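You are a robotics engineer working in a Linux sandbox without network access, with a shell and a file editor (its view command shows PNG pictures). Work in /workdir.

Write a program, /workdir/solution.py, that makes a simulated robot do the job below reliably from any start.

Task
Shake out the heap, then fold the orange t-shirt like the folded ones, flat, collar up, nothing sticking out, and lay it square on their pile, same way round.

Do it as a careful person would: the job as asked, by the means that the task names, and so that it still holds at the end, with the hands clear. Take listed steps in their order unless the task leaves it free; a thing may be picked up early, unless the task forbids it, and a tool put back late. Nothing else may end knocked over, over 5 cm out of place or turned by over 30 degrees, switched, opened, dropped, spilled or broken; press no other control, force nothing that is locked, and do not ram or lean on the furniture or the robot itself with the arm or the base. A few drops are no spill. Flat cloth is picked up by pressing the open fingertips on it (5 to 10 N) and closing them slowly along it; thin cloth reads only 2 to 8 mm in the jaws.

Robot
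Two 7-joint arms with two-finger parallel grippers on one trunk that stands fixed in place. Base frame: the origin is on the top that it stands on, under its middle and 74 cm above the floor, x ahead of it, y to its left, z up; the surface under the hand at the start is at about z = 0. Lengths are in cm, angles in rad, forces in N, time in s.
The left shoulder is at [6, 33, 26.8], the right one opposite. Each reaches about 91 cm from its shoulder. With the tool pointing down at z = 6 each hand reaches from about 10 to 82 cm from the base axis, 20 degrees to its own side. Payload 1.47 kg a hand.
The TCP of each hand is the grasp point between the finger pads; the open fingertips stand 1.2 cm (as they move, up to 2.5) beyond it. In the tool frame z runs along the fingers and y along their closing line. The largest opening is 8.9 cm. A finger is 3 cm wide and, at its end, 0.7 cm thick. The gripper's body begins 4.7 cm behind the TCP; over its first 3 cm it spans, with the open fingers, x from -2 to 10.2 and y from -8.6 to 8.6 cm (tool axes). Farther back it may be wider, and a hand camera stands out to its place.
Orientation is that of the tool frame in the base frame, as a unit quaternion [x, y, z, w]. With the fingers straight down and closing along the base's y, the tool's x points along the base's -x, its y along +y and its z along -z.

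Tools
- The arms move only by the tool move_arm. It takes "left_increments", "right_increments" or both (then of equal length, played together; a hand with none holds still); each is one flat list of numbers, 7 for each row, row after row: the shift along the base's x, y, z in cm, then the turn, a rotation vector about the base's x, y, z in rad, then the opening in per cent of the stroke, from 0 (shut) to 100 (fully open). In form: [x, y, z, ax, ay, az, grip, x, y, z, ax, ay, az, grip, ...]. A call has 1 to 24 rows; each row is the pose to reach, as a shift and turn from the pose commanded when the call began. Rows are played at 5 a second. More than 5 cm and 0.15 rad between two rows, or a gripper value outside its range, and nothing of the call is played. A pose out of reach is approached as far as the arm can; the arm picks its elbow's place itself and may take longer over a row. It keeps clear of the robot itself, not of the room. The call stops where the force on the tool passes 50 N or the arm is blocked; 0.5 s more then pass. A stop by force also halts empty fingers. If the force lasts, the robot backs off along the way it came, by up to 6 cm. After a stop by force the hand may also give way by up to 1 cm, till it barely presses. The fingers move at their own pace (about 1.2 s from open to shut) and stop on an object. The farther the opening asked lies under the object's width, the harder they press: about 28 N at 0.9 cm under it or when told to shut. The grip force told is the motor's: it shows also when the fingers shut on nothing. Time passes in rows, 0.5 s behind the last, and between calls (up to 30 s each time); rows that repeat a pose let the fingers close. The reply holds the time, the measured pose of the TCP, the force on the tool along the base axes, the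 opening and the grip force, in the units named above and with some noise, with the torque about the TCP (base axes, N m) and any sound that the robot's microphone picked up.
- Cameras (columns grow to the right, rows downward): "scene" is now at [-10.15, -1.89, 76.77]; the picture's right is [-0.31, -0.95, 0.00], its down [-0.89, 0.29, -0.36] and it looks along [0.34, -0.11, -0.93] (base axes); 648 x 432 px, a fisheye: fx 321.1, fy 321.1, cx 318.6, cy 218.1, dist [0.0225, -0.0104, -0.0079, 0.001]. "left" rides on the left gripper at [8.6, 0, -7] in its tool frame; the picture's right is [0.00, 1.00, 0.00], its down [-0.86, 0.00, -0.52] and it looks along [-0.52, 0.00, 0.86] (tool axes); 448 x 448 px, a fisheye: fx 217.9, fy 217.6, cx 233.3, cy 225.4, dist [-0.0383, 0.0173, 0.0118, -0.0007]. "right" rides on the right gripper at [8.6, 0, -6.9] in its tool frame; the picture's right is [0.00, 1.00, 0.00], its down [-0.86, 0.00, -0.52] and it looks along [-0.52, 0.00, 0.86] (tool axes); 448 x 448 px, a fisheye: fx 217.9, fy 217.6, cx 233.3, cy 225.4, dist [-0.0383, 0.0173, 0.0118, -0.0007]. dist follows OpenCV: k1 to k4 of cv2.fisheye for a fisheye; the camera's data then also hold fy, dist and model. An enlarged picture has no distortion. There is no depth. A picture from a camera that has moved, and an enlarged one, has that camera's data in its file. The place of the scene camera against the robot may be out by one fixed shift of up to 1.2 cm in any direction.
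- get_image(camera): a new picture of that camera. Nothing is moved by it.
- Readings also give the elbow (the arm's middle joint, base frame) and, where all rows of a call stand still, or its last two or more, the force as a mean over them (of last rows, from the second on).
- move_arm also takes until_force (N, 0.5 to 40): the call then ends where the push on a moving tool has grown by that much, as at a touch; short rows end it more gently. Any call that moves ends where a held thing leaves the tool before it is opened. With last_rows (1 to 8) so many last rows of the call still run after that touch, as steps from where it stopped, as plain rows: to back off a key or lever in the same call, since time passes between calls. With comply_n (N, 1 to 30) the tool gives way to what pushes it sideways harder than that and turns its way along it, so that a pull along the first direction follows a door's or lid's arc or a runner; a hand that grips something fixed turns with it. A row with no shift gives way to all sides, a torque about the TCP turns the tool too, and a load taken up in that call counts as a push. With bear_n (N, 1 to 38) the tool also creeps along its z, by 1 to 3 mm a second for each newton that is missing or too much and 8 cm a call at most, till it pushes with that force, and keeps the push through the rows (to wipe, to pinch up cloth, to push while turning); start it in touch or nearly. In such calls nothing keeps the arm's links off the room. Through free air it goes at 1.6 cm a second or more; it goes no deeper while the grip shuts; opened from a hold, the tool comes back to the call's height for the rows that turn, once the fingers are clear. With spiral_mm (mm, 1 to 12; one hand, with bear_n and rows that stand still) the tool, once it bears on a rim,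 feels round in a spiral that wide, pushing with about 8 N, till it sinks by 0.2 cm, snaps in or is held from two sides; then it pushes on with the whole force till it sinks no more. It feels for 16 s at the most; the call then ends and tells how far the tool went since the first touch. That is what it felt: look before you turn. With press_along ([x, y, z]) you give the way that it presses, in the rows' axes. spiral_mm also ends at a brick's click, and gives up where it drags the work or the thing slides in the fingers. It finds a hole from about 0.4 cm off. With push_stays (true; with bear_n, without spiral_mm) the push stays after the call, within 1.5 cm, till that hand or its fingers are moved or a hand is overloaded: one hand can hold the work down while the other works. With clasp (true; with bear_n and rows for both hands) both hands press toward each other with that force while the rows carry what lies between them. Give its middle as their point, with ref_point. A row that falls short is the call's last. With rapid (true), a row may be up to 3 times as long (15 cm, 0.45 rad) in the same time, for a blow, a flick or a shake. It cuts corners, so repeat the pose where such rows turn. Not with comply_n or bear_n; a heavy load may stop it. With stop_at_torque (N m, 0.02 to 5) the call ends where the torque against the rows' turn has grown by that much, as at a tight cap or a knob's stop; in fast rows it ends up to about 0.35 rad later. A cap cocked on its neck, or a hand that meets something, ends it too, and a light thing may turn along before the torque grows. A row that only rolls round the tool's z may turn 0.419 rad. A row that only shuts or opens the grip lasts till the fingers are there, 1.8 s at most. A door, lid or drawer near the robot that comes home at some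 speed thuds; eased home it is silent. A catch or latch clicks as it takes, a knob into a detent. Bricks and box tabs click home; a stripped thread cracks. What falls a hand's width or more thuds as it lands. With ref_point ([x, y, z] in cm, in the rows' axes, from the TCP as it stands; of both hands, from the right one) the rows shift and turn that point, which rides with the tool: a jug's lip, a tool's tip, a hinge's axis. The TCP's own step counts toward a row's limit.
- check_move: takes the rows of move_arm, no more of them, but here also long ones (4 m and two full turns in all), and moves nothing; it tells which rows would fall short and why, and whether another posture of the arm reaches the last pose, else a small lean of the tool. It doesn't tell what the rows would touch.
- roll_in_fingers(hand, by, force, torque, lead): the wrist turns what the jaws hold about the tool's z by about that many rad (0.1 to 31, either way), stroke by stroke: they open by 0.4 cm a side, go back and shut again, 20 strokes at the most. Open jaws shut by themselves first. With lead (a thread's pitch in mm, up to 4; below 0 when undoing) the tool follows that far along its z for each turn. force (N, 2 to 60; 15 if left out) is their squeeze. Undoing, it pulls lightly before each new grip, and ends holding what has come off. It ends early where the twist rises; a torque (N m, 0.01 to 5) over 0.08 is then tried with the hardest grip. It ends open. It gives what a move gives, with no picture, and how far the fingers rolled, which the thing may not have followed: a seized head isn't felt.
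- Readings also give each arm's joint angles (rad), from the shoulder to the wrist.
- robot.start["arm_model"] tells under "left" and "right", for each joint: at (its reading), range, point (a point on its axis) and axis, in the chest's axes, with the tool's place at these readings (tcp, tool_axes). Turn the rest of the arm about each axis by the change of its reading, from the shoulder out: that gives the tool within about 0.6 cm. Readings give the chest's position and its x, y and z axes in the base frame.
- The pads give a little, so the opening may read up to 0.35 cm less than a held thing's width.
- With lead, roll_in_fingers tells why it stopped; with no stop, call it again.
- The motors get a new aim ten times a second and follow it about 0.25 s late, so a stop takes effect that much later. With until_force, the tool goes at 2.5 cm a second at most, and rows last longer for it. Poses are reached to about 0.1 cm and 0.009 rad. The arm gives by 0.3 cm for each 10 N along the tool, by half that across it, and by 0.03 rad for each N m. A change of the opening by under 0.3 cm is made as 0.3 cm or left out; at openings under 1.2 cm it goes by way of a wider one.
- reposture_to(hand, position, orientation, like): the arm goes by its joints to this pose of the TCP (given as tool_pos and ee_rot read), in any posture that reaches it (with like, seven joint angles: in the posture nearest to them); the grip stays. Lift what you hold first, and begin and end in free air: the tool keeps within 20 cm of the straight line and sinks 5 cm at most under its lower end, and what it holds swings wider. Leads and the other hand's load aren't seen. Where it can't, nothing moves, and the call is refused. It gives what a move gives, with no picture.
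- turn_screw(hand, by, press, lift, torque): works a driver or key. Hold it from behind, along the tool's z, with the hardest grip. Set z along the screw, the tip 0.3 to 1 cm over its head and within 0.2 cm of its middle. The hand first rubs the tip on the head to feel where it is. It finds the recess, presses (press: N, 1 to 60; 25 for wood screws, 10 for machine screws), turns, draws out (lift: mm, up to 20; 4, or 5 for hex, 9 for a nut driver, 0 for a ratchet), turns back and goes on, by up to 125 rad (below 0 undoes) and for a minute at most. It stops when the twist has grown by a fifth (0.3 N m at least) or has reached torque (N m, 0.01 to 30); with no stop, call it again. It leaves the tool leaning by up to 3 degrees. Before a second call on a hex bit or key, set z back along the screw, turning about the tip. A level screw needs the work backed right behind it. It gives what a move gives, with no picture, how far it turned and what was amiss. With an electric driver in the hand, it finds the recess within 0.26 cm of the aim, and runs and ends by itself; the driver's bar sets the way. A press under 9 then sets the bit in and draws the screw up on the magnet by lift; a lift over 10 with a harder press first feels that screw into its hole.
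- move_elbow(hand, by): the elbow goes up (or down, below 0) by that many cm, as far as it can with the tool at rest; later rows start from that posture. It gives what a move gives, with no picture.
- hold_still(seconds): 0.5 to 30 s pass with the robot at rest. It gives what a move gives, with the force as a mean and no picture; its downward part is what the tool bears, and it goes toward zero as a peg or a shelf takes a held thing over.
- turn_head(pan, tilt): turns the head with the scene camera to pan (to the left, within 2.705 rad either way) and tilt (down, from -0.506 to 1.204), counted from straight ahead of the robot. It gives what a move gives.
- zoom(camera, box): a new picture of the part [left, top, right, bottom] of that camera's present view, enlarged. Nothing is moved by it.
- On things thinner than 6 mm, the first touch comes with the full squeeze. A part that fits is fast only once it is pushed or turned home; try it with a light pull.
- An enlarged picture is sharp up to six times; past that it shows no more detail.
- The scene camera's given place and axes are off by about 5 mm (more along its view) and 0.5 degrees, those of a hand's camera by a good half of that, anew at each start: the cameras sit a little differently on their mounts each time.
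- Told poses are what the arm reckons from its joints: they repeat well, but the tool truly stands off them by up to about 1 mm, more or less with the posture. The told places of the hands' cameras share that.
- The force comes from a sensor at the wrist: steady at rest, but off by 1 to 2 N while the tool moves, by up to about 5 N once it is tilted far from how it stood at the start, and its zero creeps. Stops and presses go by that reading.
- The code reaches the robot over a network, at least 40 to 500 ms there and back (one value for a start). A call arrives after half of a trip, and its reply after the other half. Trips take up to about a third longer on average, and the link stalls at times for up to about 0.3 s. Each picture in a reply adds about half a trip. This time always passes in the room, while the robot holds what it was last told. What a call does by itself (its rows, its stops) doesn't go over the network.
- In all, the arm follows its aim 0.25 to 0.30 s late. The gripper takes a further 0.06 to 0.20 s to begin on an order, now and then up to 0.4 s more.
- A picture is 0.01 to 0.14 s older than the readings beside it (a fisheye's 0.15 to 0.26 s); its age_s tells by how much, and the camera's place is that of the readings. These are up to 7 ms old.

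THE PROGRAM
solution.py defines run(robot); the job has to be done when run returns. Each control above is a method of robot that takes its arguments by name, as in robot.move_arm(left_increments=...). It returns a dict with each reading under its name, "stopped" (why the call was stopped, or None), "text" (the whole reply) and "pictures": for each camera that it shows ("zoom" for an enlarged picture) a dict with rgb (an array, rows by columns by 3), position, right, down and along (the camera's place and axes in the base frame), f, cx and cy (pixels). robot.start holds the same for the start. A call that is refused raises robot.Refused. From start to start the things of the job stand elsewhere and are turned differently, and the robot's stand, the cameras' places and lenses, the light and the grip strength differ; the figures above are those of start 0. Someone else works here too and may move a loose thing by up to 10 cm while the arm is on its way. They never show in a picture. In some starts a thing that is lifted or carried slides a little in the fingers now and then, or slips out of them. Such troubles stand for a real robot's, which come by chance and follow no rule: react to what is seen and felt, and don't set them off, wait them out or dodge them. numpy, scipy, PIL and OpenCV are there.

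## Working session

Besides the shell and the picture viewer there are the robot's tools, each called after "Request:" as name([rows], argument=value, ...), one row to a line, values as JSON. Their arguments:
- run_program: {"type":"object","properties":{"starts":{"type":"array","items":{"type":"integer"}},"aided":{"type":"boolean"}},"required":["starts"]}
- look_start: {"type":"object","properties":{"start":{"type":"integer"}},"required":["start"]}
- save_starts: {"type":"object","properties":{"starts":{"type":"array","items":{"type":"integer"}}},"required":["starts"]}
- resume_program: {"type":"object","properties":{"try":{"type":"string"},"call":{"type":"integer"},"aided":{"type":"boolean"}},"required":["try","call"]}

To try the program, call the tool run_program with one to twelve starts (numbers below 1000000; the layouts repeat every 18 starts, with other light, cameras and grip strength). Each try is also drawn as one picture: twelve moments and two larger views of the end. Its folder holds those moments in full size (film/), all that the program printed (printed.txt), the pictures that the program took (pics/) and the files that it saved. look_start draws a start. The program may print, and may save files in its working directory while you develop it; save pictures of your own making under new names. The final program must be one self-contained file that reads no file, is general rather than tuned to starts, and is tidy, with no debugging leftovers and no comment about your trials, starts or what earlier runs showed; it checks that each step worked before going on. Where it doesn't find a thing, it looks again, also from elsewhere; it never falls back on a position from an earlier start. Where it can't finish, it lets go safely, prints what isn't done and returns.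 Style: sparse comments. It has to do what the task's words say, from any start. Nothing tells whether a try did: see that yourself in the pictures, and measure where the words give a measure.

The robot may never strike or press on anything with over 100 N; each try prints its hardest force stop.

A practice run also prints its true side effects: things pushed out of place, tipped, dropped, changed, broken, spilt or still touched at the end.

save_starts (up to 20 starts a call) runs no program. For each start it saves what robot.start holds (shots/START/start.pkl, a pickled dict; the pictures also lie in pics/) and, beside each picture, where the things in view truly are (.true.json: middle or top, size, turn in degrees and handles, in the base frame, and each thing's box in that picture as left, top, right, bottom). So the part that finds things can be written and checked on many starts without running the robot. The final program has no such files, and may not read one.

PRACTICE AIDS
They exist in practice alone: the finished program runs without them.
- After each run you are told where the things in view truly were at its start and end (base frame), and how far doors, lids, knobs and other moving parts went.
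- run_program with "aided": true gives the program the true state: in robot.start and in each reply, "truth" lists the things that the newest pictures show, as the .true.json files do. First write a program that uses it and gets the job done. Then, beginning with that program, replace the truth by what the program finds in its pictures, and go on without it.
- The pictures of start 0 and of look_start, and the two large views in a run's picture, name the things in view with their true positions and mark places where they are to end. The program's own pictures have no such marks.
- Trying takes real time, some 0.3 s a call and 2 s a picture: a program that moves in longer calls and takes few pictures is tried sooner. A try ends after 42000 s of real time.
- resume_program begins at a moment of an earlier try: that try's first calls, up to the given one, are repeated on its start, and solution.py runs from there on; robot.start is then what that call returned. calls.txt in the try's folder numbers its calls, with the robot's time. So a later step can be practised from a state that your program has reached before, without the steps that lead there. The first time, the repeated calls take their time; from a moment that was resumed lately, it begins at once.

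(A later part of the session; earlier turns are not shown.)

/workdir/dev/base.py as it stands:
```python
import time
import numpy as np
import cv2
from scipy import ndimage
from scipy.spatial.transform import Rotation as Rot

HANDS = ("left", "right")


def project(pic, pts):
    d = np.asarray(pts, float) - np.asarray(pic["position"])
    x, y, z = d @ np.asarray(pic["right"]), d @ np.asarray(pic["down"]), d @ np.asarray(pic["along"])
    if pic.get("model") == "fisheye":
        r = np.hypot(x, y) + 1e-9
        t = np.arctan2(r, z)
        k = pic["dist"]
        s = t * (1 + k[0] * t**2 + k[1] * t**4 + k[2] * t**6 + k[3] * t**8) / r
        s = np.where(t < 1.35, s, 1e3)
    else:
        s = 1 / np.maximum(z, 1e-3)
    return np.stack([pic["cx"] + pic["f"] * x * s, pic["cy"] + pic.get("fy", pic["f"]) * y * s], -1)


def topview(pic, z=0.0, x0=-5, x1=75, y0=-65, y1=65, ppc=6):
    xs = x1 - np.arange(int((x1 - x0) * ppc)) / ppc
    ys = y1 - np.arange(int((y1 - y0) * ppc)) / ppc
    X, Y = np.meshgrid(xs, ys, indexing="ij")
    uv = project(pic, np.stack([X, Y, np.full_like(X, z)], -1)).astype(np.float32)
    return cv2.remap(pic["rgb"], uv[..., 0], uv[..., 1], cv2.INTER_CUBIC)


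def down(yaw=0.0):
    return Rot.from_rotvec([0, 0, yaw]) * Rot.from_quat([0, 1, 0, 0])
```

View /workdir/runs/004_start0/film.png

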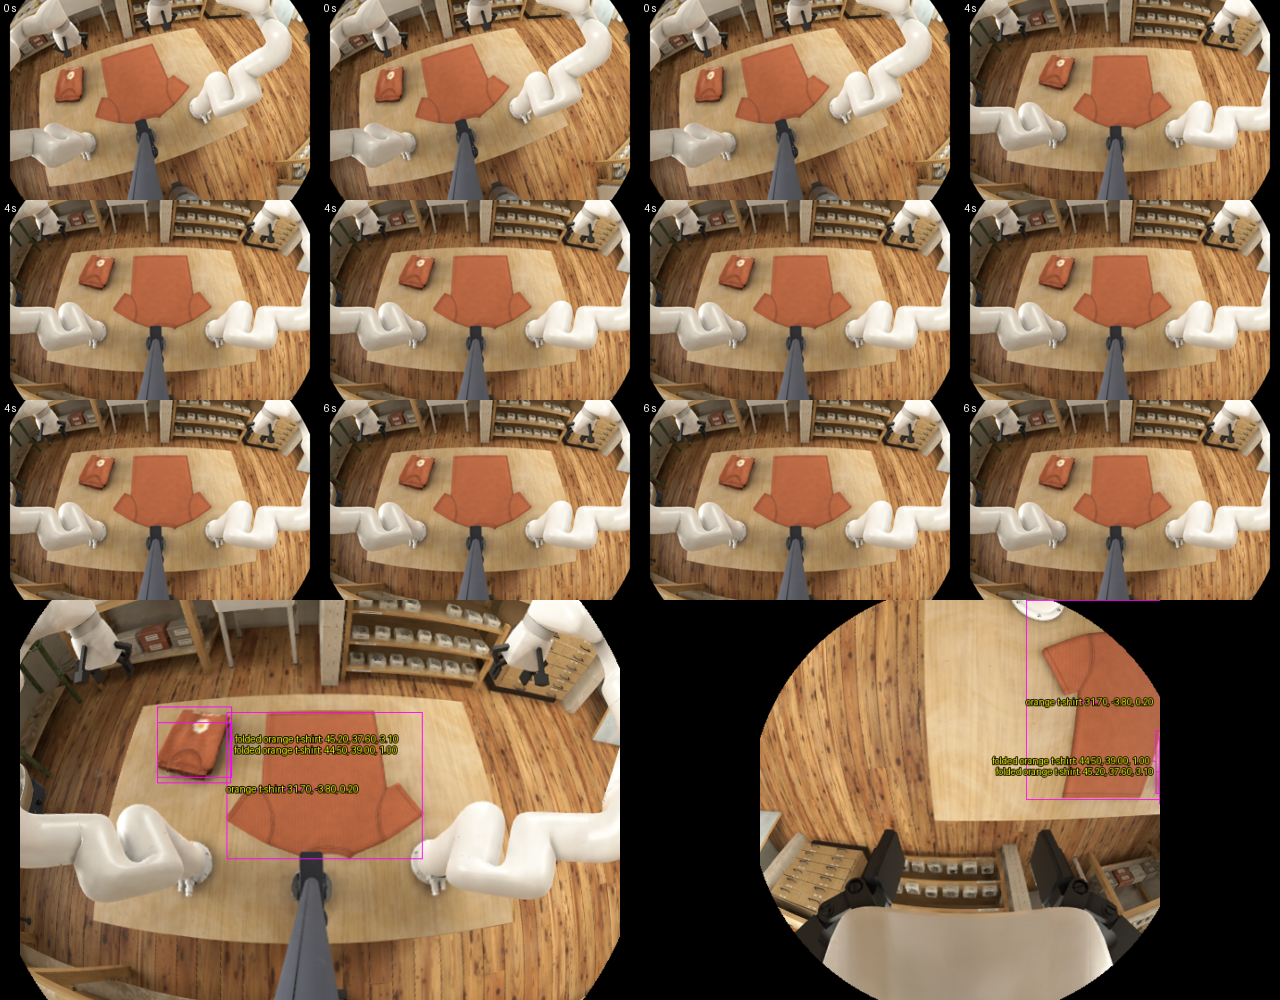

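View /workdir/runs/004_start0/top.png

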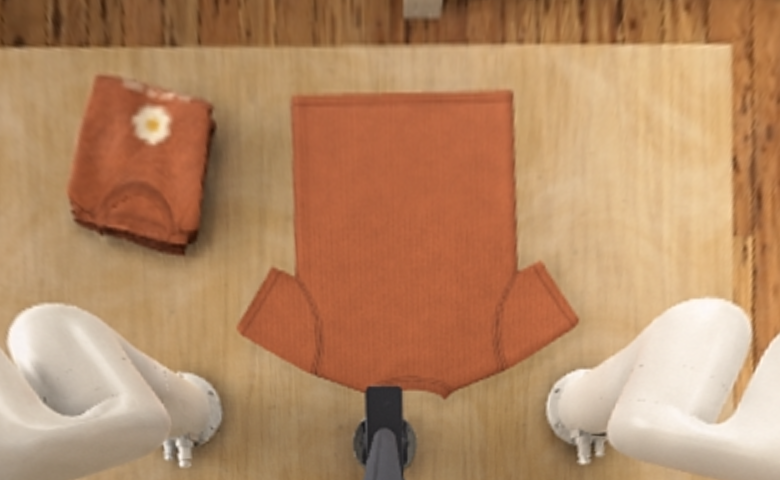

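View /workdir/runs/004_start0/pics/004_zoom.png

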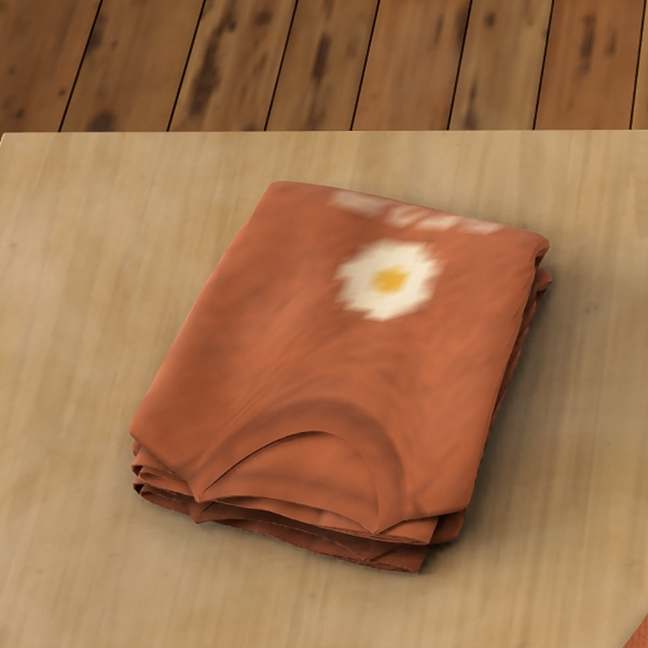

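View /workdir/runs/004_start0/top_shirt.png

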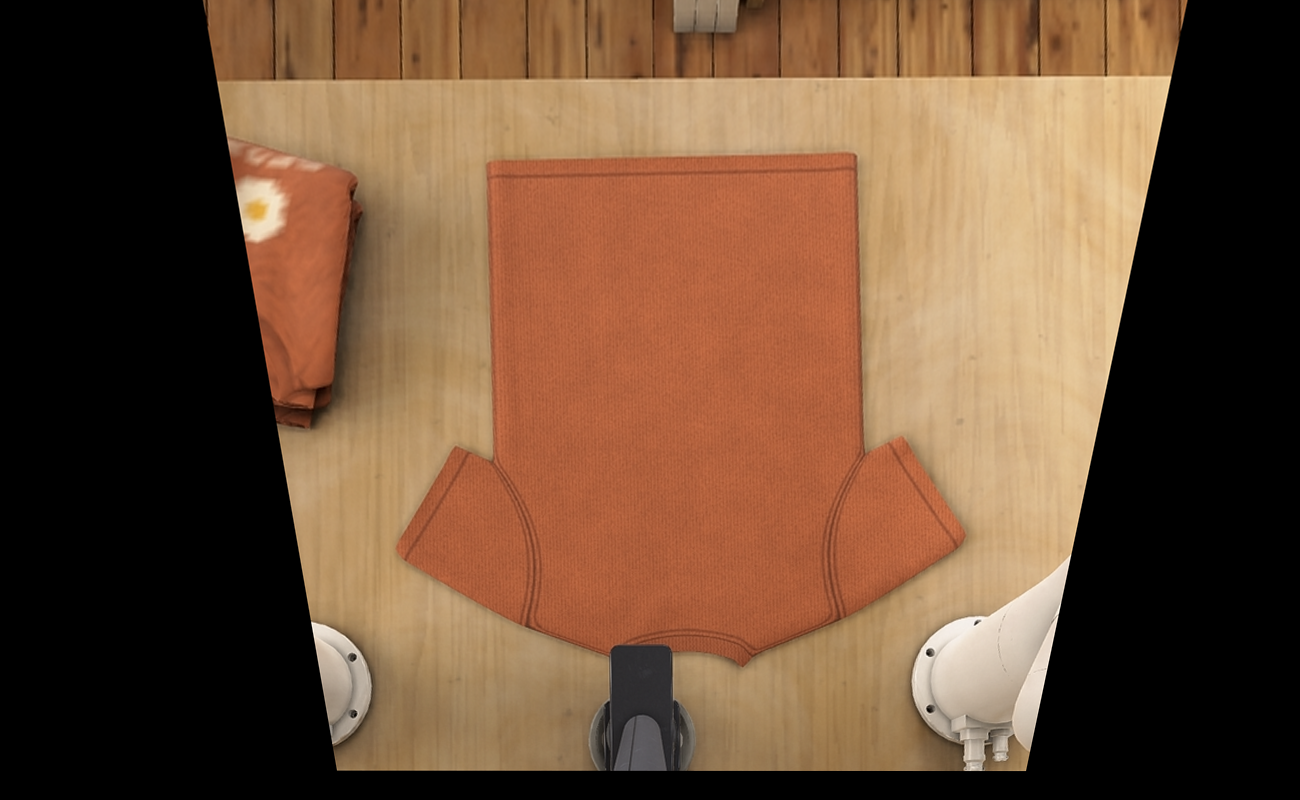

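```bash
cd /workdir; which gcc cc g++ clang tcc rustc go; python3 -c "import numba" ; python3 -c "import torch"; python3 -c "import sklearn"; python3 -c "import matplotlib"; lscpu | grep -E "Model name|Flags" | cut -c1-900
cat >> dev/base.py <<'EOF'


def zoom_on(robot, scene, pts, margin=8):
    uv = project(scene, np.asarray(pts, float))
    lo, hi = uv.min(0) - margin, uv.max(0) + margin
    c, h = (lo + hi) / 2, min(max((hi - lo).max() / 2, 30), 215)
    c = np.clip(c, h, np.array([648, 432]) - h)
    return robot.zoom(camera="scene", box=[int(c[0] - h), int(c[1] - h), int(c[0] + h), int(c[1] + h)])["pictures"]["zoom"]


class Arms:
    def __init__(self, robot):
        self.robot = robot
        self.r = robot.start
        self.grip = {h: float(np.clip(self.r[h + "_opening"] / 0.0888, 0, 100)) for h in HANDS}
        self.grip = {h: 0.0 if self.r[h + "_grasp_force"] > 5 else g for h, g in self.grip.items()}

    def pos(self, h):
        return np.array(self.r[h + "_tool_pos"], float)

    def rot(self, h):
        return Rot.from_quat(self.r[h + "_ee_rot"])

    def yaw(self, h):
        x = self.rot(h).apply([0, 1, 0])
        a = np.arctan2(-x[0], x[1])
        s = 1 if h == "left" else -1
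        guess = s * (self.r[h + "_joint angles"][6] + 2.6)
        return a + 2 * np.pi * np.round((guess - a) / (2 * np.pi))

    def play(self, rows, **kw):
        """rows: {hand: [(pos, Rotation, grip), ...]}"""
        n = len(next(iter(rows.values())))
        for i in range(0, n, 24):
            args = {}
            for h, seq in rows.items():
                p0, r0 = self.pos(h), self.rot(h).inv()
                flat = []
                for p, r, g in seq[i:i + 24]:
                    flat += [*(np.asarray(p) - p0), *(r * r0).as_rotvec(), g]
                    self.grip[h] = g
                args[h + "_increments"] = [round(float(v), 4) for v in flat]
            self.r = self.robot.move_arm(**args, **kw)
            if self.r["stopped"]:
                print("stopped:", self.r["stopped"])
                break
        return self.r

    def path(self, ways, step=4.5, turn=0.14, hold=0, **kw):
        """ways: {hand: [(pos, yaw, grip[, lean]), ...]}"""
        rows = {h: [] for h in ways}
        cur = {}
        for h in ways:
            y = self.yaw(h)
            cur[h] = (self.pos(h), y, self.grip[h], (self.rot(h) * down(y).inv()).as_rotvec())
        for k in range(len(next(iter(ways.values())))):
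            nxt, n = {}, 1
            for h in ways:
                w = list(ways[h][k]) + [None] * 4
                nxt[h] = (np.array(w[0], float), cur[h][1] if w[1] is None else w[1],
                          cur[h][2] if w[2] is None else w[2], np.zeros(3) if w[3] is None else np.array(w[3], float))
                ang = np.hypot(nxt[h][1] - cur[h][1], np.linalg.norm(nxt[h][3] - cur[h][3]))
                n = max(n, int(np.ceil(np.linalg.norm(nxt[h][0] - cur[h][0]) / step)), int(np.ceil(ang / turn)))
            for h in ways:
                for i in range(1, n + 1):
                    p, y, g, l = (a + (b - a) * i / n for a, b in zip(cur[h], nxt[h]))
                    rows[h].append((p, Rot.from_rotvec(l) * down(y), g))
            cur = nxt
        for h in ways:
            rows[h] += [rows[h][-1]] * hold
        return self.play(rows, **kw)

    def show(self, tag=""):
        r = self.r
        print(tag, "t", r["clock"], *[f"| {h[0]} {r[h + '_tool_pos']} yaw {np.degrees(self.yaw(h)):.0f} F {r[h + '_ft_force']} o {r[h + '_opening']} g {r[h + '_grasp_force']}" for h in HANDS])
EOF
cat dev/base.py > solution.py; cat >> solution.py <<'EOF'


def run(robot):
    T = time.time()
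    A = Arms(robot)
    robot.turn_head(pan=0, tilt=1.15)
    scene = robot.get_image(camera="scene")["pictures"]["scene"]
    sh = robot.start["truth"][0]
    c = np.array(sh["own_corners"])
    o = (c[0] + c[1]) / 2; o[2] = 0
    u = c[0] - c[1]; u[2] = 0; u /= np.linalg.norm(u)
    v = np.cross([0, 0, 1], u)
    P = lambda a, b, z=0: o + a * u + b * v + [0, 0, z]
    al = np.arctan2(u[1], u[0]) - np.pi / 2
    A.path({"left": [(P(25, 36, 12), al, 50)], "right": [(P(15.5, 3, 12), al, 50)]}, step=12, turn=0.4, rapid=True, hold=1)
    A.show("above")
    A.path({"left": [(P(25, 36, 3.5), al, 50)], "right": [(P(15.5, 3, 3.5), al, 50)]})
    A.show("low")
    for h in HANDS:
        A.path({h: [(A.pos(h) - [0, 0, 3.5], None, 50)]}, step=0.4, until_force=4)
        A.show("touch")
    robot.get_image(camera="left")
    A.play({h: [(A.pos(h), A.rot(h), g) for g in (50, 50, 40, 30, 20, 10, 0, 0, 0)] for h in HANDS}, bear_n=7)
    print(A.r["text"][:300])
    A.show("pinched")
    robot.get_image(camera="left")
    robot.get_image(camera="right")
    ways = {"left": [], "right": []}
    F = 10.0
    for t in np.linspace(0, np.pi / 2, 5)[1:]:
        for h, (a, b) in (("left", (25, 36)), ("right", (15.5, 3))):
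            ways[h].append((P(F + (a - F) * np.cos(t), b, 1.8 + 0.75 * (a - F) * np.sin(t)), al, 0))
    A.path(ways, step=2.5)
    A.show("up")
    robot.get_image(camera="left")
    robot.get_image(camera="right")
    zoom_on(robot, scene, [P(-30, -3), P(30, -3), P(30, 52), P(-30, 52)])
    ways = {"left": [], "right": []}
    for t in np.linspace(np.pi / 2, np.pi, 5)[1:]:
        for h, (a, b) in (("left", (25, 36)), ("right", (15.5, 3))):
            ways[h].append((P(F + (a - F) * np.cos(t), b, 2.6 + 0.75 * (a - F) * np.sin(t)), al, 0))
    A.path(ways, step=2.5)
    A.show("down")
    A.path({h: [(A.pos(h), None, 40), (A.pos(h), None, 40), (A.pos(h), None, 40), (A.pos(h) + [0, 0, 10], None, 40)] for h in HANDS})
    A.path({"left": [([35, 40, 30], 0.3, 50)], "right": [([35, -40, 30], -0.3, 50)]}, step=12, turn=0.4, rapid=True, hold=1)
    z = zoom_on(robot, scene, [P(-30, -3), P(30, -3), P(30, 52), P(-30, 52)])
    cv2.imwrite("top.png", topview(z, 0.5, 0, 70, -40, 35, 10)[:, :, ::-1])
    print("real", time.time() - T)
EOF
```

```text
which: no gcc in (/usr/local/sbin:/usr/local/bin:/usr/sbin:/usr/bin:/sbin:/bin)
which: no cc in (/usr/local/sbin:/usr/local/bin:/usr/sbin:/usr/bin:/sbin:/bin)
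which: no g++ in (/usr/local/sbin:/usr/local/bin:/usr/sbin:/usr/bin:/sbin:/bin)
which: no clang in (/usr/local/sbin:/usr/local/bin:/usr/sbin:/usr/bin:/sbin:/bin)
which: no tcc in (/usr/local/sbin:/usr/local/bin:/usr/sbin:/usr/bin:/sbin:/bin)
which: no rustc in (/usr/local/sbin:/usr/local/bin:/usr/sbin:/usr/bin:/sbin:/bin)
which: no go in (/usr/local/sbin:/usr/local/bin:/usr/sbin:/usr/bin:/sbin:/bin)
Traceback (most recent call last):
  File "<string>", line 1, in <module>
    import numba
ModuleNotFoundError: No module named 'numba'
Traceback (most recent call last):
  File "<string>", line 1, in <module>
    import torch
ModuleNotFoundError: No module named 'torch'
Traceback (most recent call last):
  File "<string>", line 1, in <module>
    import sklearn
ModuleNotFoundError: No module named 'sklearn'
Traceback (most recent call last):
  File "<string>", line 1, in <module>
    import matplotlib
ModuleNotFoundError: No module named 'matplotlib'
bash: lscpu: command not found
```

Request:
run_program(starts=[3,5,7], aided=true)

```text
start 3: the program ran to its end; ended at 25 s after 18 calls; force stops 0; side effects: none; picture: runs/005_start3/film.png
truly, at the start (base frame, cm): orange t-shirt middle [37.1, -2.2, 0.2], its own corners (two of the hem, then the upper outer ends) [[63.2, 15.8, 0.2], [62.9, -20.7, 0.3], [24.2, -29.5, 0.3], [24.7, 25.4, 0.3]], the middle of its top edge [14.7, -2.0, 0.2], 100% lying open; folded orange t-shirt middle [46.5, 38.9, 3.1], turned 80.0 degrees; folded orange t-shirt middle [45.7, 40.5, 1.0], turned 77.0 degrees
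truly, at the end (base frame, cm): orange t-shirt middle [37.5, -3.5, 0.5], its own corners (two of the hem, then the upper outer ends) [[62.5, 6.5, 1.9], [63.2, -18.6, 0.2], [24.5, -27.6, 0.2], [25.8, 5.6, 1.0]], the middle of its top edge [15.2, 0.0, 0.2], 77% lying open; folded orange t-shirt middle [46.5, 38.9, 3.1], turned 80.0 degrees; folded orange t-shirt middle [45.7, 40.5, 1.0], turned 77.0 degrees
above t 3.5 | l [27.21, 22.88, 12.03] yaw -0 F [-0.1, -0.5, 0.4] o 4.49 g 0.1 | r [60.16, 13.09, 12.02] yaw -0 F [0.0, -0.1, 0.2] o 4.49 g 0.0
low t 4.8 | l [27.32, 22.82, 3.5] yaw -0 F [-0.3, -0.6, 0.3] o 4.49 g 0.0 | r [60.22, 13.05, 3.5] yaw -0 F [-0.1, -0.2, -0.1] o 4.49 g 0.1
stopped: stopped in row 4 (left hand): the force on the tool changed by as much as was asked; the commanded pose now lies on the row's line, as far along as the tool got
touch t 6.3 | l [27.36, 22.8, 2.63] yaw -0 F [-0.2, -0.6, 2.7] o 4.49 g 0.4 | r [60.22, 13.04, 3.47] yaw -0 F [0.0, 0.0, 0.1] o 4.49 g 0.1
stopped: stopped in row 5 (right hand): the force on the tool changed by as much as was asked; the commanded pose now lies on the row's line, as far along as the tool got
touch t 7.9 | l [27.34, 22.8, 2.66] yaw -0 F [0.0, -0.4, 1.6] o 4.49 g 0.7 | r [60.2, 13.05, 2.5] yaw -0 F [0.6, 0.2, 2.1] o 4.49 g 0.2
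clock: 14.3
left_tool_pos: [27.48, 22.78, 2.72]
left_ee_rot: [0.004, 1.0, -0.002, -0.001]
left_ft_force: [-0.4, -1.5, 5.5]
left_mean force: [-0.28, -0.43, 6.98]
left_moment: [0.04, 0.05, -0.01]
left_opening: 0.37
left_grasp_force: 21.7
left_joint angles: [1.03, -0.374, -0.796, 3.035, -0.625, 0.45, -
pinched t 14.3 | l [27.48, 22.78, 2.72] yaw -0 F [-0.4, -1.5, 5.5] o 0.37 g 21.7 | r [60.23, 13.22, 2.6] yaw -0 F [-0.3, -0.1, 6.7] o 0.31 g 27.8
up t 17.5 | l [27.04, 7.86, 12.87] yaw -0 F [-0.4, -0.3, 0.5] o 0.37 g 21.9 | r [60.03, 7.38, 5.39] yaw -0 F [-0.1, 0.1, 0.1] o 0.31 g 27.8
down t 19.4 | l [27.05, 2.01, 12.97] yaw -0 F [-0.1, -0.4, 0.1] o 0.37 g 21.8 | r [60.21, 4.87, 6.24] yaw -0 F [0.0, 0.1, 0.1] o 0.31 g 28.3
real 551.1951906681061

start 5: the program ran to its end; ended at 27 s after 18 calls; force stops 0; side effects: none; picture: runs/005_start5/film.png
truly, at the start (base frame, cm): orange t-shirt middle [35.3, -2.4, 0.2], its own corners (two of the hem, then the upper outer ends) [[61.1, 16.0, 0.2], [61.4, -20.5, 0.3], [22.8, -29.9, 0.3], [22.4, 24.9, 0.3]], the middle of its top edge [12.9, -2.6, 0.2], 100% lying open; folded orange t-shirt middle [47.3, 39.7, 3.1], turned 93.0 degrees; folded orange t-shirt middle [46.2, 40.2, 1.0], turned 91.0 degrees
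truly, at the end (base frame, cm): orange t-shirt middle [35.7, -3.9, 0.5], its own corners (two of the hem, then the upper outer ends) [[61.1, 3.3, 1.9], [61.6, -18.5, 0.2], [23.1, -28.0, 0.2], [23.1, 4.4, 1.0]], the middle of its top edge [13.3, -0.6, 0.2], 76% lying open; folded orange t-shirt middle [47.3, 39.7, 3.1], turned 93.0 degrees; folded orange t-shirt middle [46.2, 40.2, 1.0], turned 91.0 degrees
above t 3.2 | l [25.05, 22.49, 11.97] yaw 0 F [0.1, 0.1, 0.1] o 4.44 g 0.1 | r [58.16, 13.22, 12.05] yaw 0 F [-0.1, -0.1, 0.3] o 4.41 g 0.1
low t 5.0 | l [25.02, 22.45, 3.55] yaw 0 F [-0.1, 0.1, -0.1] o 4.44 g 0.1 | r [58.02, 13.32, 3.5] yaw 0 F [0.0, -0.1, -0.3] o 4.41 g 0.0
stopped: stopped in row 4 (left hand): the force on the tool changed by as much as was asked; the commanded pose now lies on the row's line, as far along as the tool got
touch t 6.5 | l [25.09, 22.45, 2.65] yaw 0 F [-0.1, 0.0, 2.2] o 4.44 g 0.1 | r [58.03, 13.31, 3.5] yaw 0 F [-0.1, -0.2, -0.2] o 4.41 g 0.1
stopped: stopped in row 5 (right hand): the force on the tool changed by as much as was asked; the commanded pose now lies on the row's line, as far along as the tool got
touch t 8.0 | l [25.08, 22.45, 2.68] yaw 0 F [0.4, 0.0, 1.2] o 4.44 g 0.5 | r [58.02, 13.3, 2.61] yaw 0 F [0.3, -0.5, 1.2] o 4.41 g 0.3
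clock: 16.5
left_tool_pos: [25.18, 22.38, 2.74]
left_ee_rot: [-0.004, 1.0, -0.004, 0.001]
left_ft_force: [0.0, -0.7, 5.2]
left_mean force: [-0.46, -0.25, 6.94]
left_moment: [0.0, 0.09, -0.02]
left_opening: 0.32
left_grasp_force: 27.8
left_joint angles: [0.84, -0.414, -0.522, 3.114, -0.483, 0.433, -2
pinched t 16.5 | l [25.18, 22.38, 2.74] yaw 0 F [0.0, -0.7, 5.2] o 0.32 g 27.8 | r [58.11, 13.38, 2.72] yaw 0 F [-1.4, -1.3, 7.8] o 0.87 g 3.4
up t 19.6 | l [25.05, 7.51, 12.88] yaw 0 F [0.1, -0.3, 0.3] o 0.32 g 27.7 | r [58.07, 7.62, 5.29] yaw 0 F [-0.1, -0.3, -0.3] o 0.35 g 17.9
down t 21.5 | l [25.2, 1.61, 12.89] yaw 1 F [-0.2, 0.3, 0.0] o 0.32 g 27.6 | r [58.15, 5.02, 6.13] yaw 0 F [-0.2, -0.1, -0.2] o 0.35 g 18.1
real 590.1427404880524

start 7: the program ran to its end; ended at 28 s after 18 calls; force stops 0; side effects: none; picture: runs/005_start7/film.png
truly, at the start (base frame, cm): orange t-shirt middle [36.7, -4.5, 0.2], its own corners (two of the hem, then the upper outer ends) [[60.9, 16.1, 0.2], [64.2, -20.3, 0.3], [26.6, -33.0, 0.3], [21.5, 21.7, 0.3]], the middle of its top edge [14.4, -6.6, 0.2], 100% lying open; folded orange t-shirt middle [45.3, 38.7, 3.1], turned 100.0 degrees; folded orange t-shirt middle [44.0, 38.6, 1.0], turned 97.0 degrees
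truly, at the end (base frame, cm): orange t-shirt middle [37.0, -4.9, 0.5], its own corners (two of the hem, then the upper outer ends) [[61.2, 4.1, 2.3], [64.2, -18.3, 0.2], [26.6, -31.1, 0.2], [23.5, 6.1, 1.4]], the middle of its top edge [14.6, -4.5, 0.2], 81% lying open; folded orange t-shirt middle [45.3, 38.7, 3.1], turned 100.0 degrees; folded orange t-shirt middle [44.0, 38.6, 1.0], turned 97.0 degrees
above t 4.0 | l [24.39, 19.63, 11.96] yaw 5 F [0.4, -0.1, 0.0] o 4.48 g 0.0 | r [58.19, 13.13, 11.97] yaw 5 F [-0.3, 0.1, -0.1] o 4.48 g 0.0
low t 5.3 | l [24.48, 19.45, 3.56] yaw 5 F [0.1, -0.3, 0.1] o 4.48 g 0.0 | r [58.12, 13.0, 3.49] yaw 5 F [-0.5, -0.2, -0.5] o 4.48 g 0.1
stopped: stopped in row 4 (left hand): the force on the tool changed by as much as was asked; the commanded pose now lies on the row's line, as far along as the tool got
touch t 6.9 | l [24.53, 19.46, 2.66] yaw 5 F [-0.1, -0.1, 2.8] o 4.48 g 0.0 | r [58.13, 13.01, 3.48] yaw 5 F [-0.1, 0.0, -0.2] o 4.48 g 0.0
stopped: stopped in row 5 (right hand): the force on the tool changed by as much as was asked; the commanded pose now lies on the row's line, as far along as the tool got
touch t 8.6 | l [24.53, 19.46, 2.68] yaw 5 F [0.0, -0.2, 1.6] o 4.48 g 0.0 | r [58.15, 13.05, 2.56] yaw 5 F [0.4, -0.1, 1.4] o 4.48 g 0.6
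clock: 17.3
left_tool_pos: [24.64, 19.39, 2.73]
left_ee_rot: [-0.046, 0.999, -0.004, 0.004]
left_ft_force: [-1.5, -0.2, 10.2]
left_mean force: [-0.34, -0.21, 6.98]
left_moment: [-0.02, 0.12, -0.01]
left_opening: 0.35
left_grasp_force: 19.1
left_joint angles: [1.262, -0.435, -0.89, 3.053, -0.764, 0.4
pinched t 17.3 | l [24.64, 19.39, 2.73] yaw 5 F [-1.5, -0.2, 10.2] o 0.35 g 19.1 | r [58.29, 13.09, 2.64] yaw 5 F [0.5, -0.9, 7.3] o 0.83 g 3.5
up t 20.8 | l [25.63, 4.67, 12.75] yaw 5 F [0.1, 0.2, -0.1] o 0.35 g 18.8 | r [58.48, 7.49, 5.4] yaw 5 F [-0.1, -0.4, -0.4] o 0.35 g 22.0
down t 22.8 | l [25.89, 3.08, 12.9] yaw 5 F [0.1, -0.2, 0.1] o 0.35 g 19.1 | r [58.57, 6.83, 5.71] yaw 5 F [0.1, -0.2, -0.1] o 0.35 g 20.9
real 597.7997813224792
```

```bash
cd /workdir; ls runs
```

```text
002_start1
004_start0
005_start3
005_start5
005_start7
```

```bash
cd /workdir; cat runs/005_start3/calls.txt; ls -l --time-style=full-iso runs/005_start3/pics | awk '{print $7,$9}' | grep png; python3 -c "
import cv2,glob,numpy as np
f=sorted(glob.glob('runs/005_start3/pics/0*.png'))[3:]
print(f)
ims=[cv2.resize(cv2.imread(x),(448,448),interpolation=cv2.INTER_AREA) for x in f if 'scene' not in x]
ims+= [cv2.resize(cv2.imread('runs/005_start3/top.png'),(448,448),interpolation=cv2.INTER_AREA)]
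while len(ims)%4: ims.append(ims[0]*0)
cv2.imwrite('pics/m.png',np.vstack([np.hstack(ims[i:i+4]) for i in range(0,len(ims),4)]))"
```

```text
1 1.3 s turn_head
2 1.4 s get_image
3 3.5 s move_arm
4 4.8 s move_arm
5 6.3 s move_arm
6 7.9 s move_arm
7 8.0 s get_image
8 14.3 s move_arm
9 14.5 s get_image
10 14.6 s get_image
11 17.5 s move_arm
12 17.6 s get_image
13 17.8 s get_image
14 17.9 s zoom
15 19.4 s move_arm
16 21.9 s move_arm
17 24.7 s move_arm
18 24.8 s zoom
00:00:00.000000000 000_left.png
00:00:00.000000000 000_right.png
00:00:00.000000000 000_scene.png
00:00:00.000000000 002_scene.png
00:00:00.000000000 008_left.png
00:00:00.000000000 011_left.png
00:00:00.000000000 012_right.png
00:00:00.000000000 014_left.png
00:00:00.000000000 015_right.png
00:00:00.000000000 016_zoom.png
00:00:00.000000000 022_zoom.png
['runs/005_start3/pics/002_scene.png', 'runs/005_start3/pics/008_left.png', 'runs/005_start3/pics/011_left.png', 'runs/005_start3/pics/012_right.png', 'runs/005_start3/pics/014_left.png', 'runs/005_start3/pics/015_right.png', 'runs/005_start3/pics/016_zoom.png', 'runs/005_start3/pics/022_zoom.png']
```

View /workdir/pics/m.png

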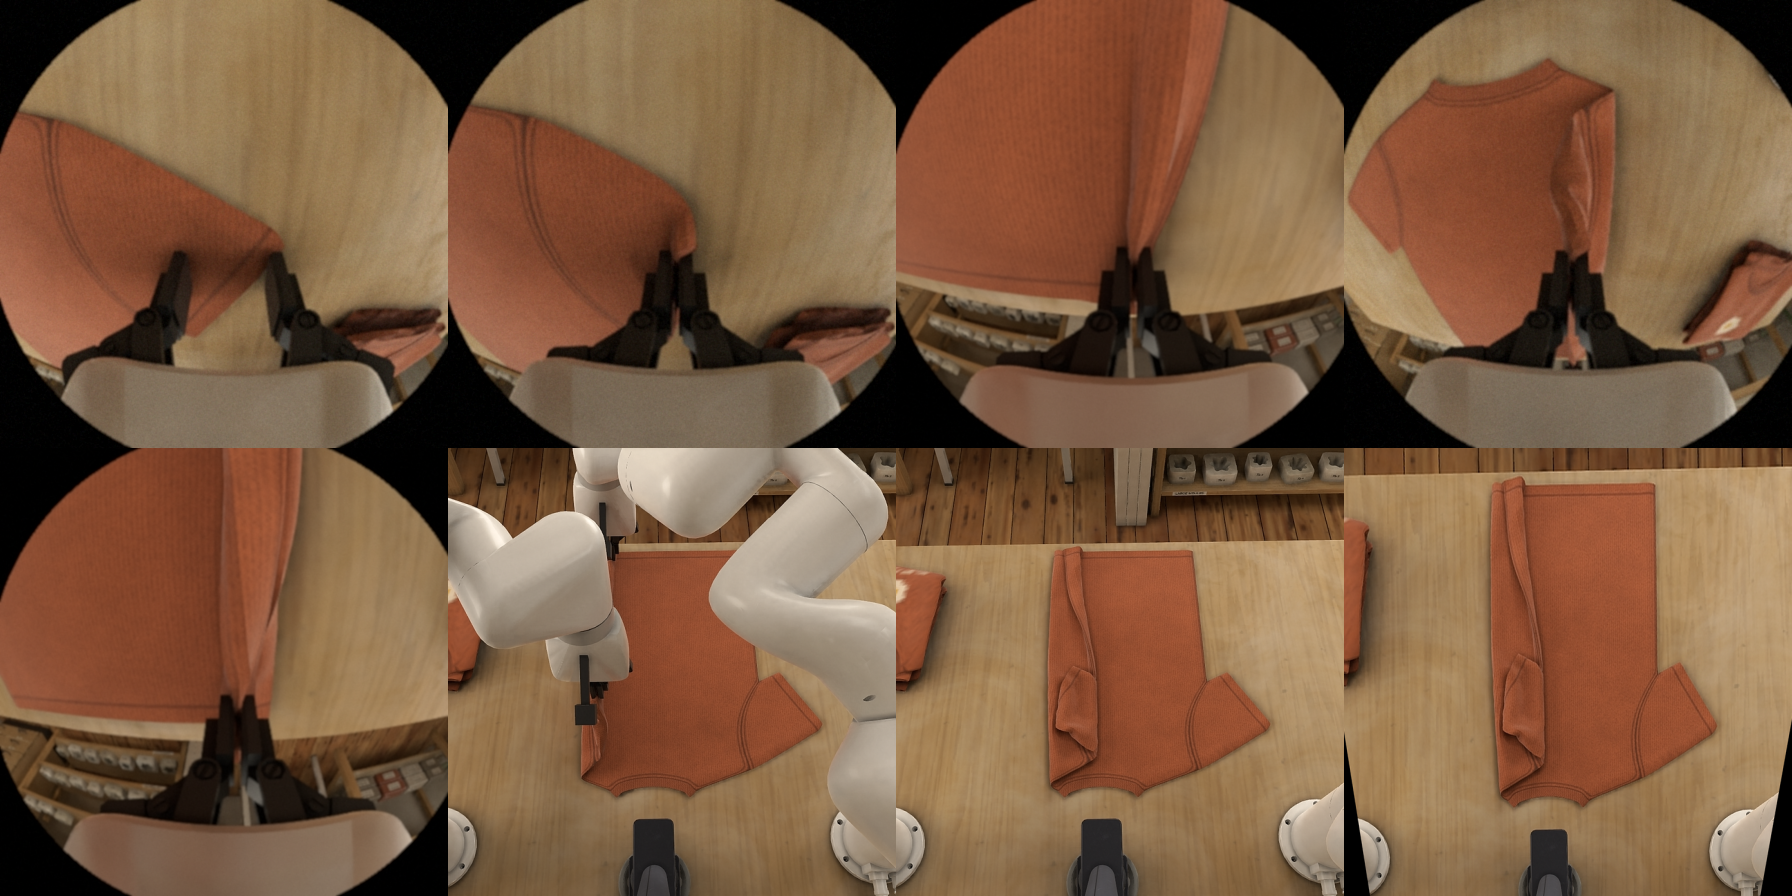

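View /workdir/runs/005_start3/film.png

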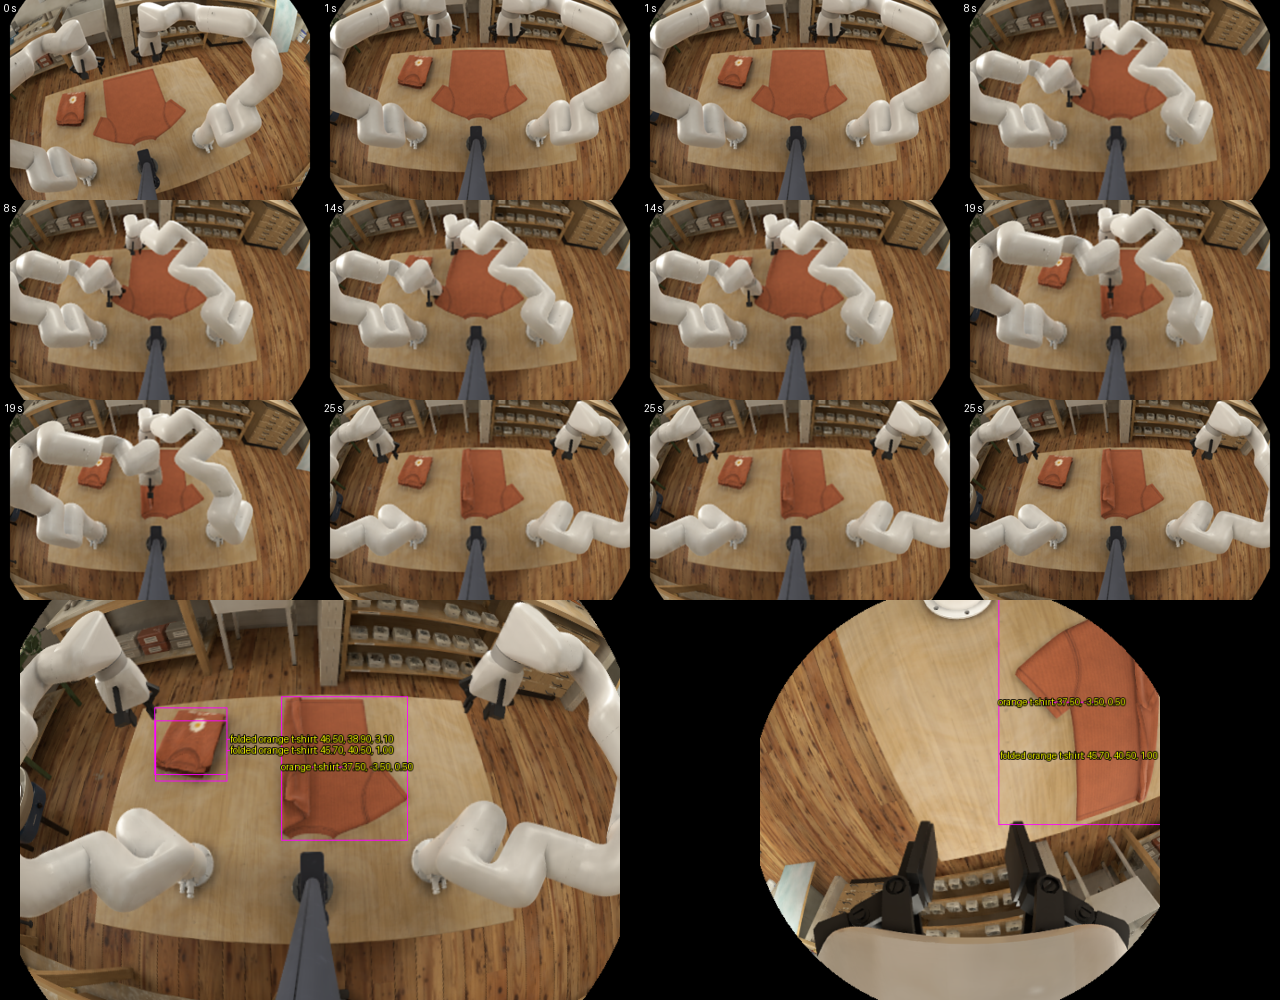

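View /workdir/pics/m.png

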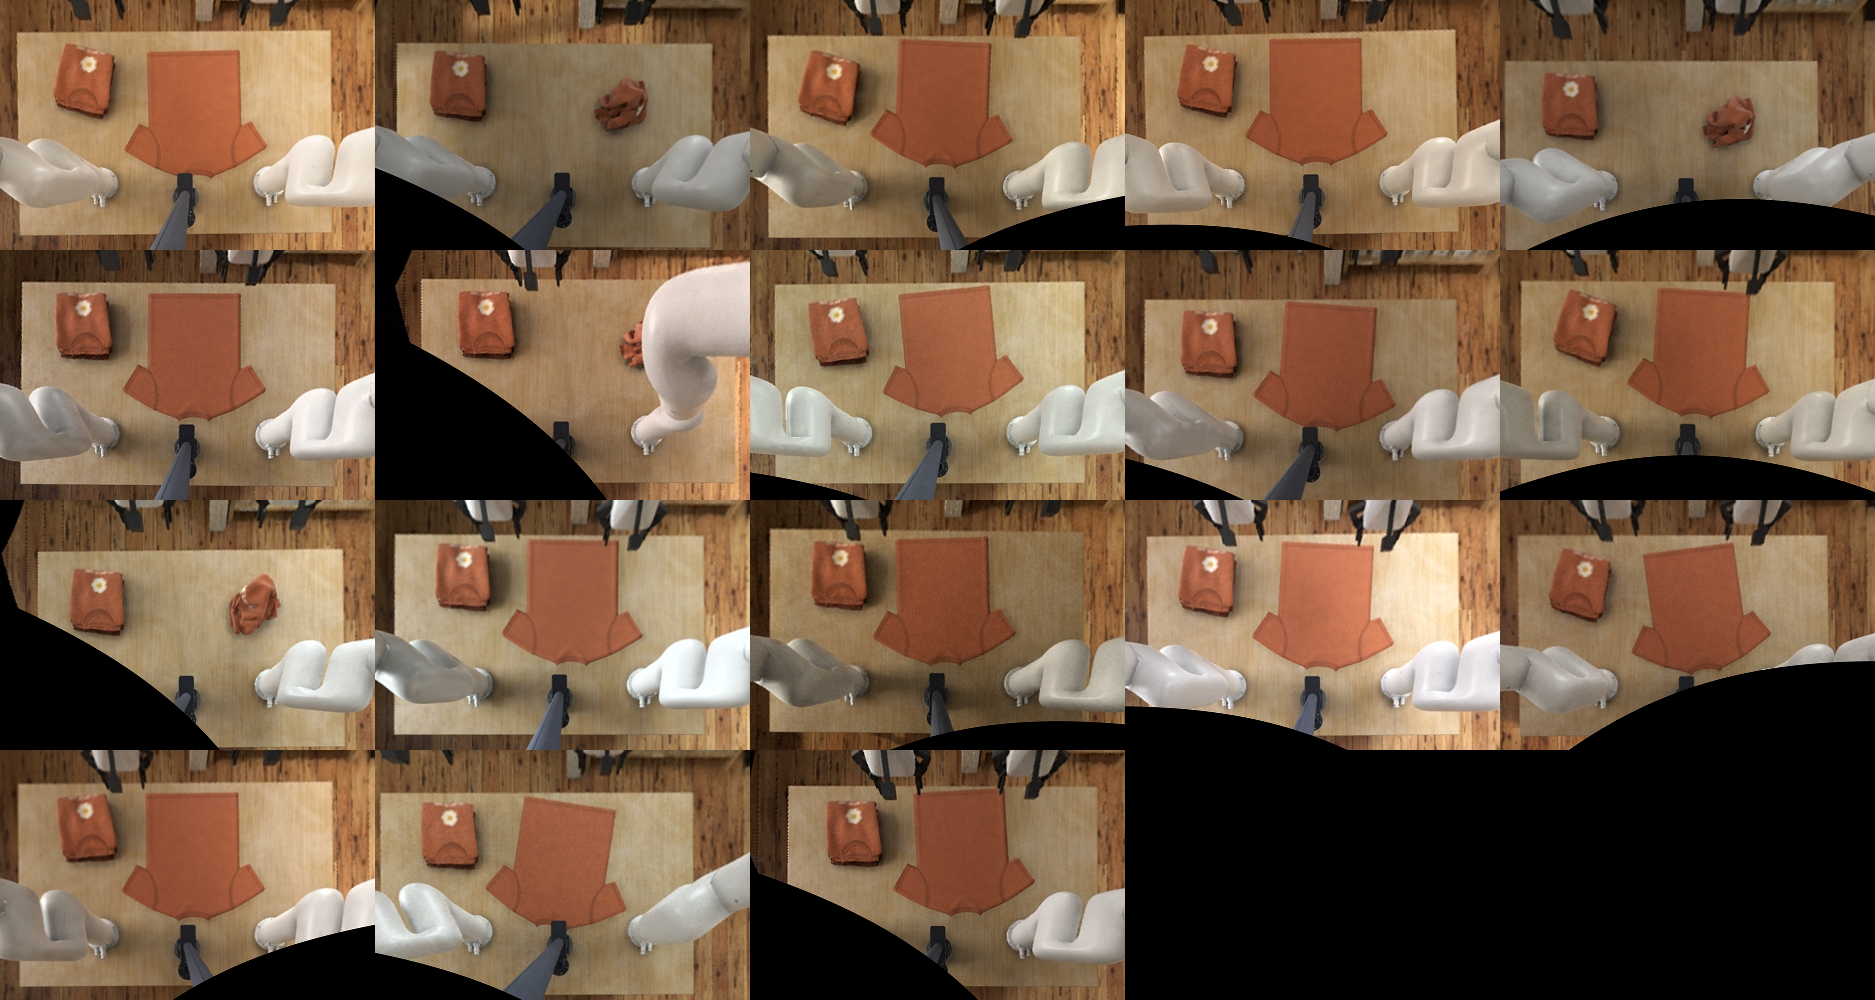

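```bash
cd /workdir; cat > dev/log.py <<'EOF'


import os, re


class Logged:
    def __init__(self, robot):
        self.robot, self.start, self.Refused = robot, robot.start, robot.Refused
        self.t0, self.n, self.clock, self.truth = time.time(), 0, robot.start["clock"], robot.start.get("truth")

    def __getattr__(self, name):
        def call(**kw):
            t = time.time()
            r = getattr(self.robot, name)(**kw)
            self.n += 1
            self.truth = r.get("truth", self.truth)
            extra = [l for l in r["text"].split("\n") if not re.match(r"(clock|left_|right_|chest|head pan|left joints|right joints|taken|[\d.]+ times)", l)]
            c = r.get("clock", self.clock)
            print(f"  #{self.n} {name} t={c:.1f} (+{c - self.clock:.1f}, real {time.time() - t:.0f}, all {time.time() - self.t0:.0f})", " / ".join(extra)[:420], flush=True)
            self.clock = c
            return r
        return call


def start_no():
    return int(re.search(r"start(\d+)", os.getcwd()).group(1))
EOF
cat dev/base.py dev/log.py > solution.py; cat >> solution.py <<'EOF'


def run(robot):
    robot = Logged(robot)
    A = Arms(robot)
    k = start_no()
    J = lambda: print("   ", *[(A.r[h + "_tool_pos"], A.r[h + "_joint angles"], A.r[h + "_elbow"]) for h in HANDS])
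    A.path({"left": [([36, 40, 25], 0, 50)], "right": [([36, -40, 25], 0, 50)]}, step=12, turn=0.4, rapid=True, hold=1)
    J()
    if k == 1:
        for yaw in (0, -1.57, -3.0):
            for x, y in ((14, -22), (18, -22), (22, -22), (16, -30), (21, -30), (25, -32), (12, 0), (12, -12), (18, 10)):
                print(yaw, x, y)
                robot.check_move(right_increments=[*(np.array([x, y, 12]) - A.pos("right")), 0, 0, yaw, 50, *(np.array([x, y, 2.7]) - A.pos("right")), 0, 0, yaw, 50])
        return
    yl, yr, lean, elbow, xn, yn = {2: (0, 0, 0, 0, 27, -7), 3: (0, 0, 0, -12, 27, -7), 5: (3.14, -3.14, 0, 0, 27, -7), 7: (0, -3.14, 0, -20, 24, -10),
                   8: (0, 0, 0.4, 0, 24, -10), 9: (0, 0, 0, 0, 31, -3), 11: (0, 0, 0, -20, 31, -3)}[k]
    A.path({"left": [([xn, 22, 12], yl, 50)], "right": [([60, 13, 12], yr, 50, [0, lean, 0])]}, step=12, turn=0.4, rapid=True, hold=1)
    J()
    if elbow:
        A.r = robot.move_elbow(hand="right", by=elbow)
        J()
    A.path({"left": [([xn, 22, 6], yl, 50), ([xn, 8, 14], yl, 50), ([xn, yn, 6], yl, 50)],
            "right": [([60, 13, 6], yr, 50, [0, lean, 0]), ([60, 8, 9], yr, 50, [0, lean, 0]), ([60, 1, 6], yr, 50, [0, lean, 0])]})
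    J()
EOF
```

```text
(no output)
```

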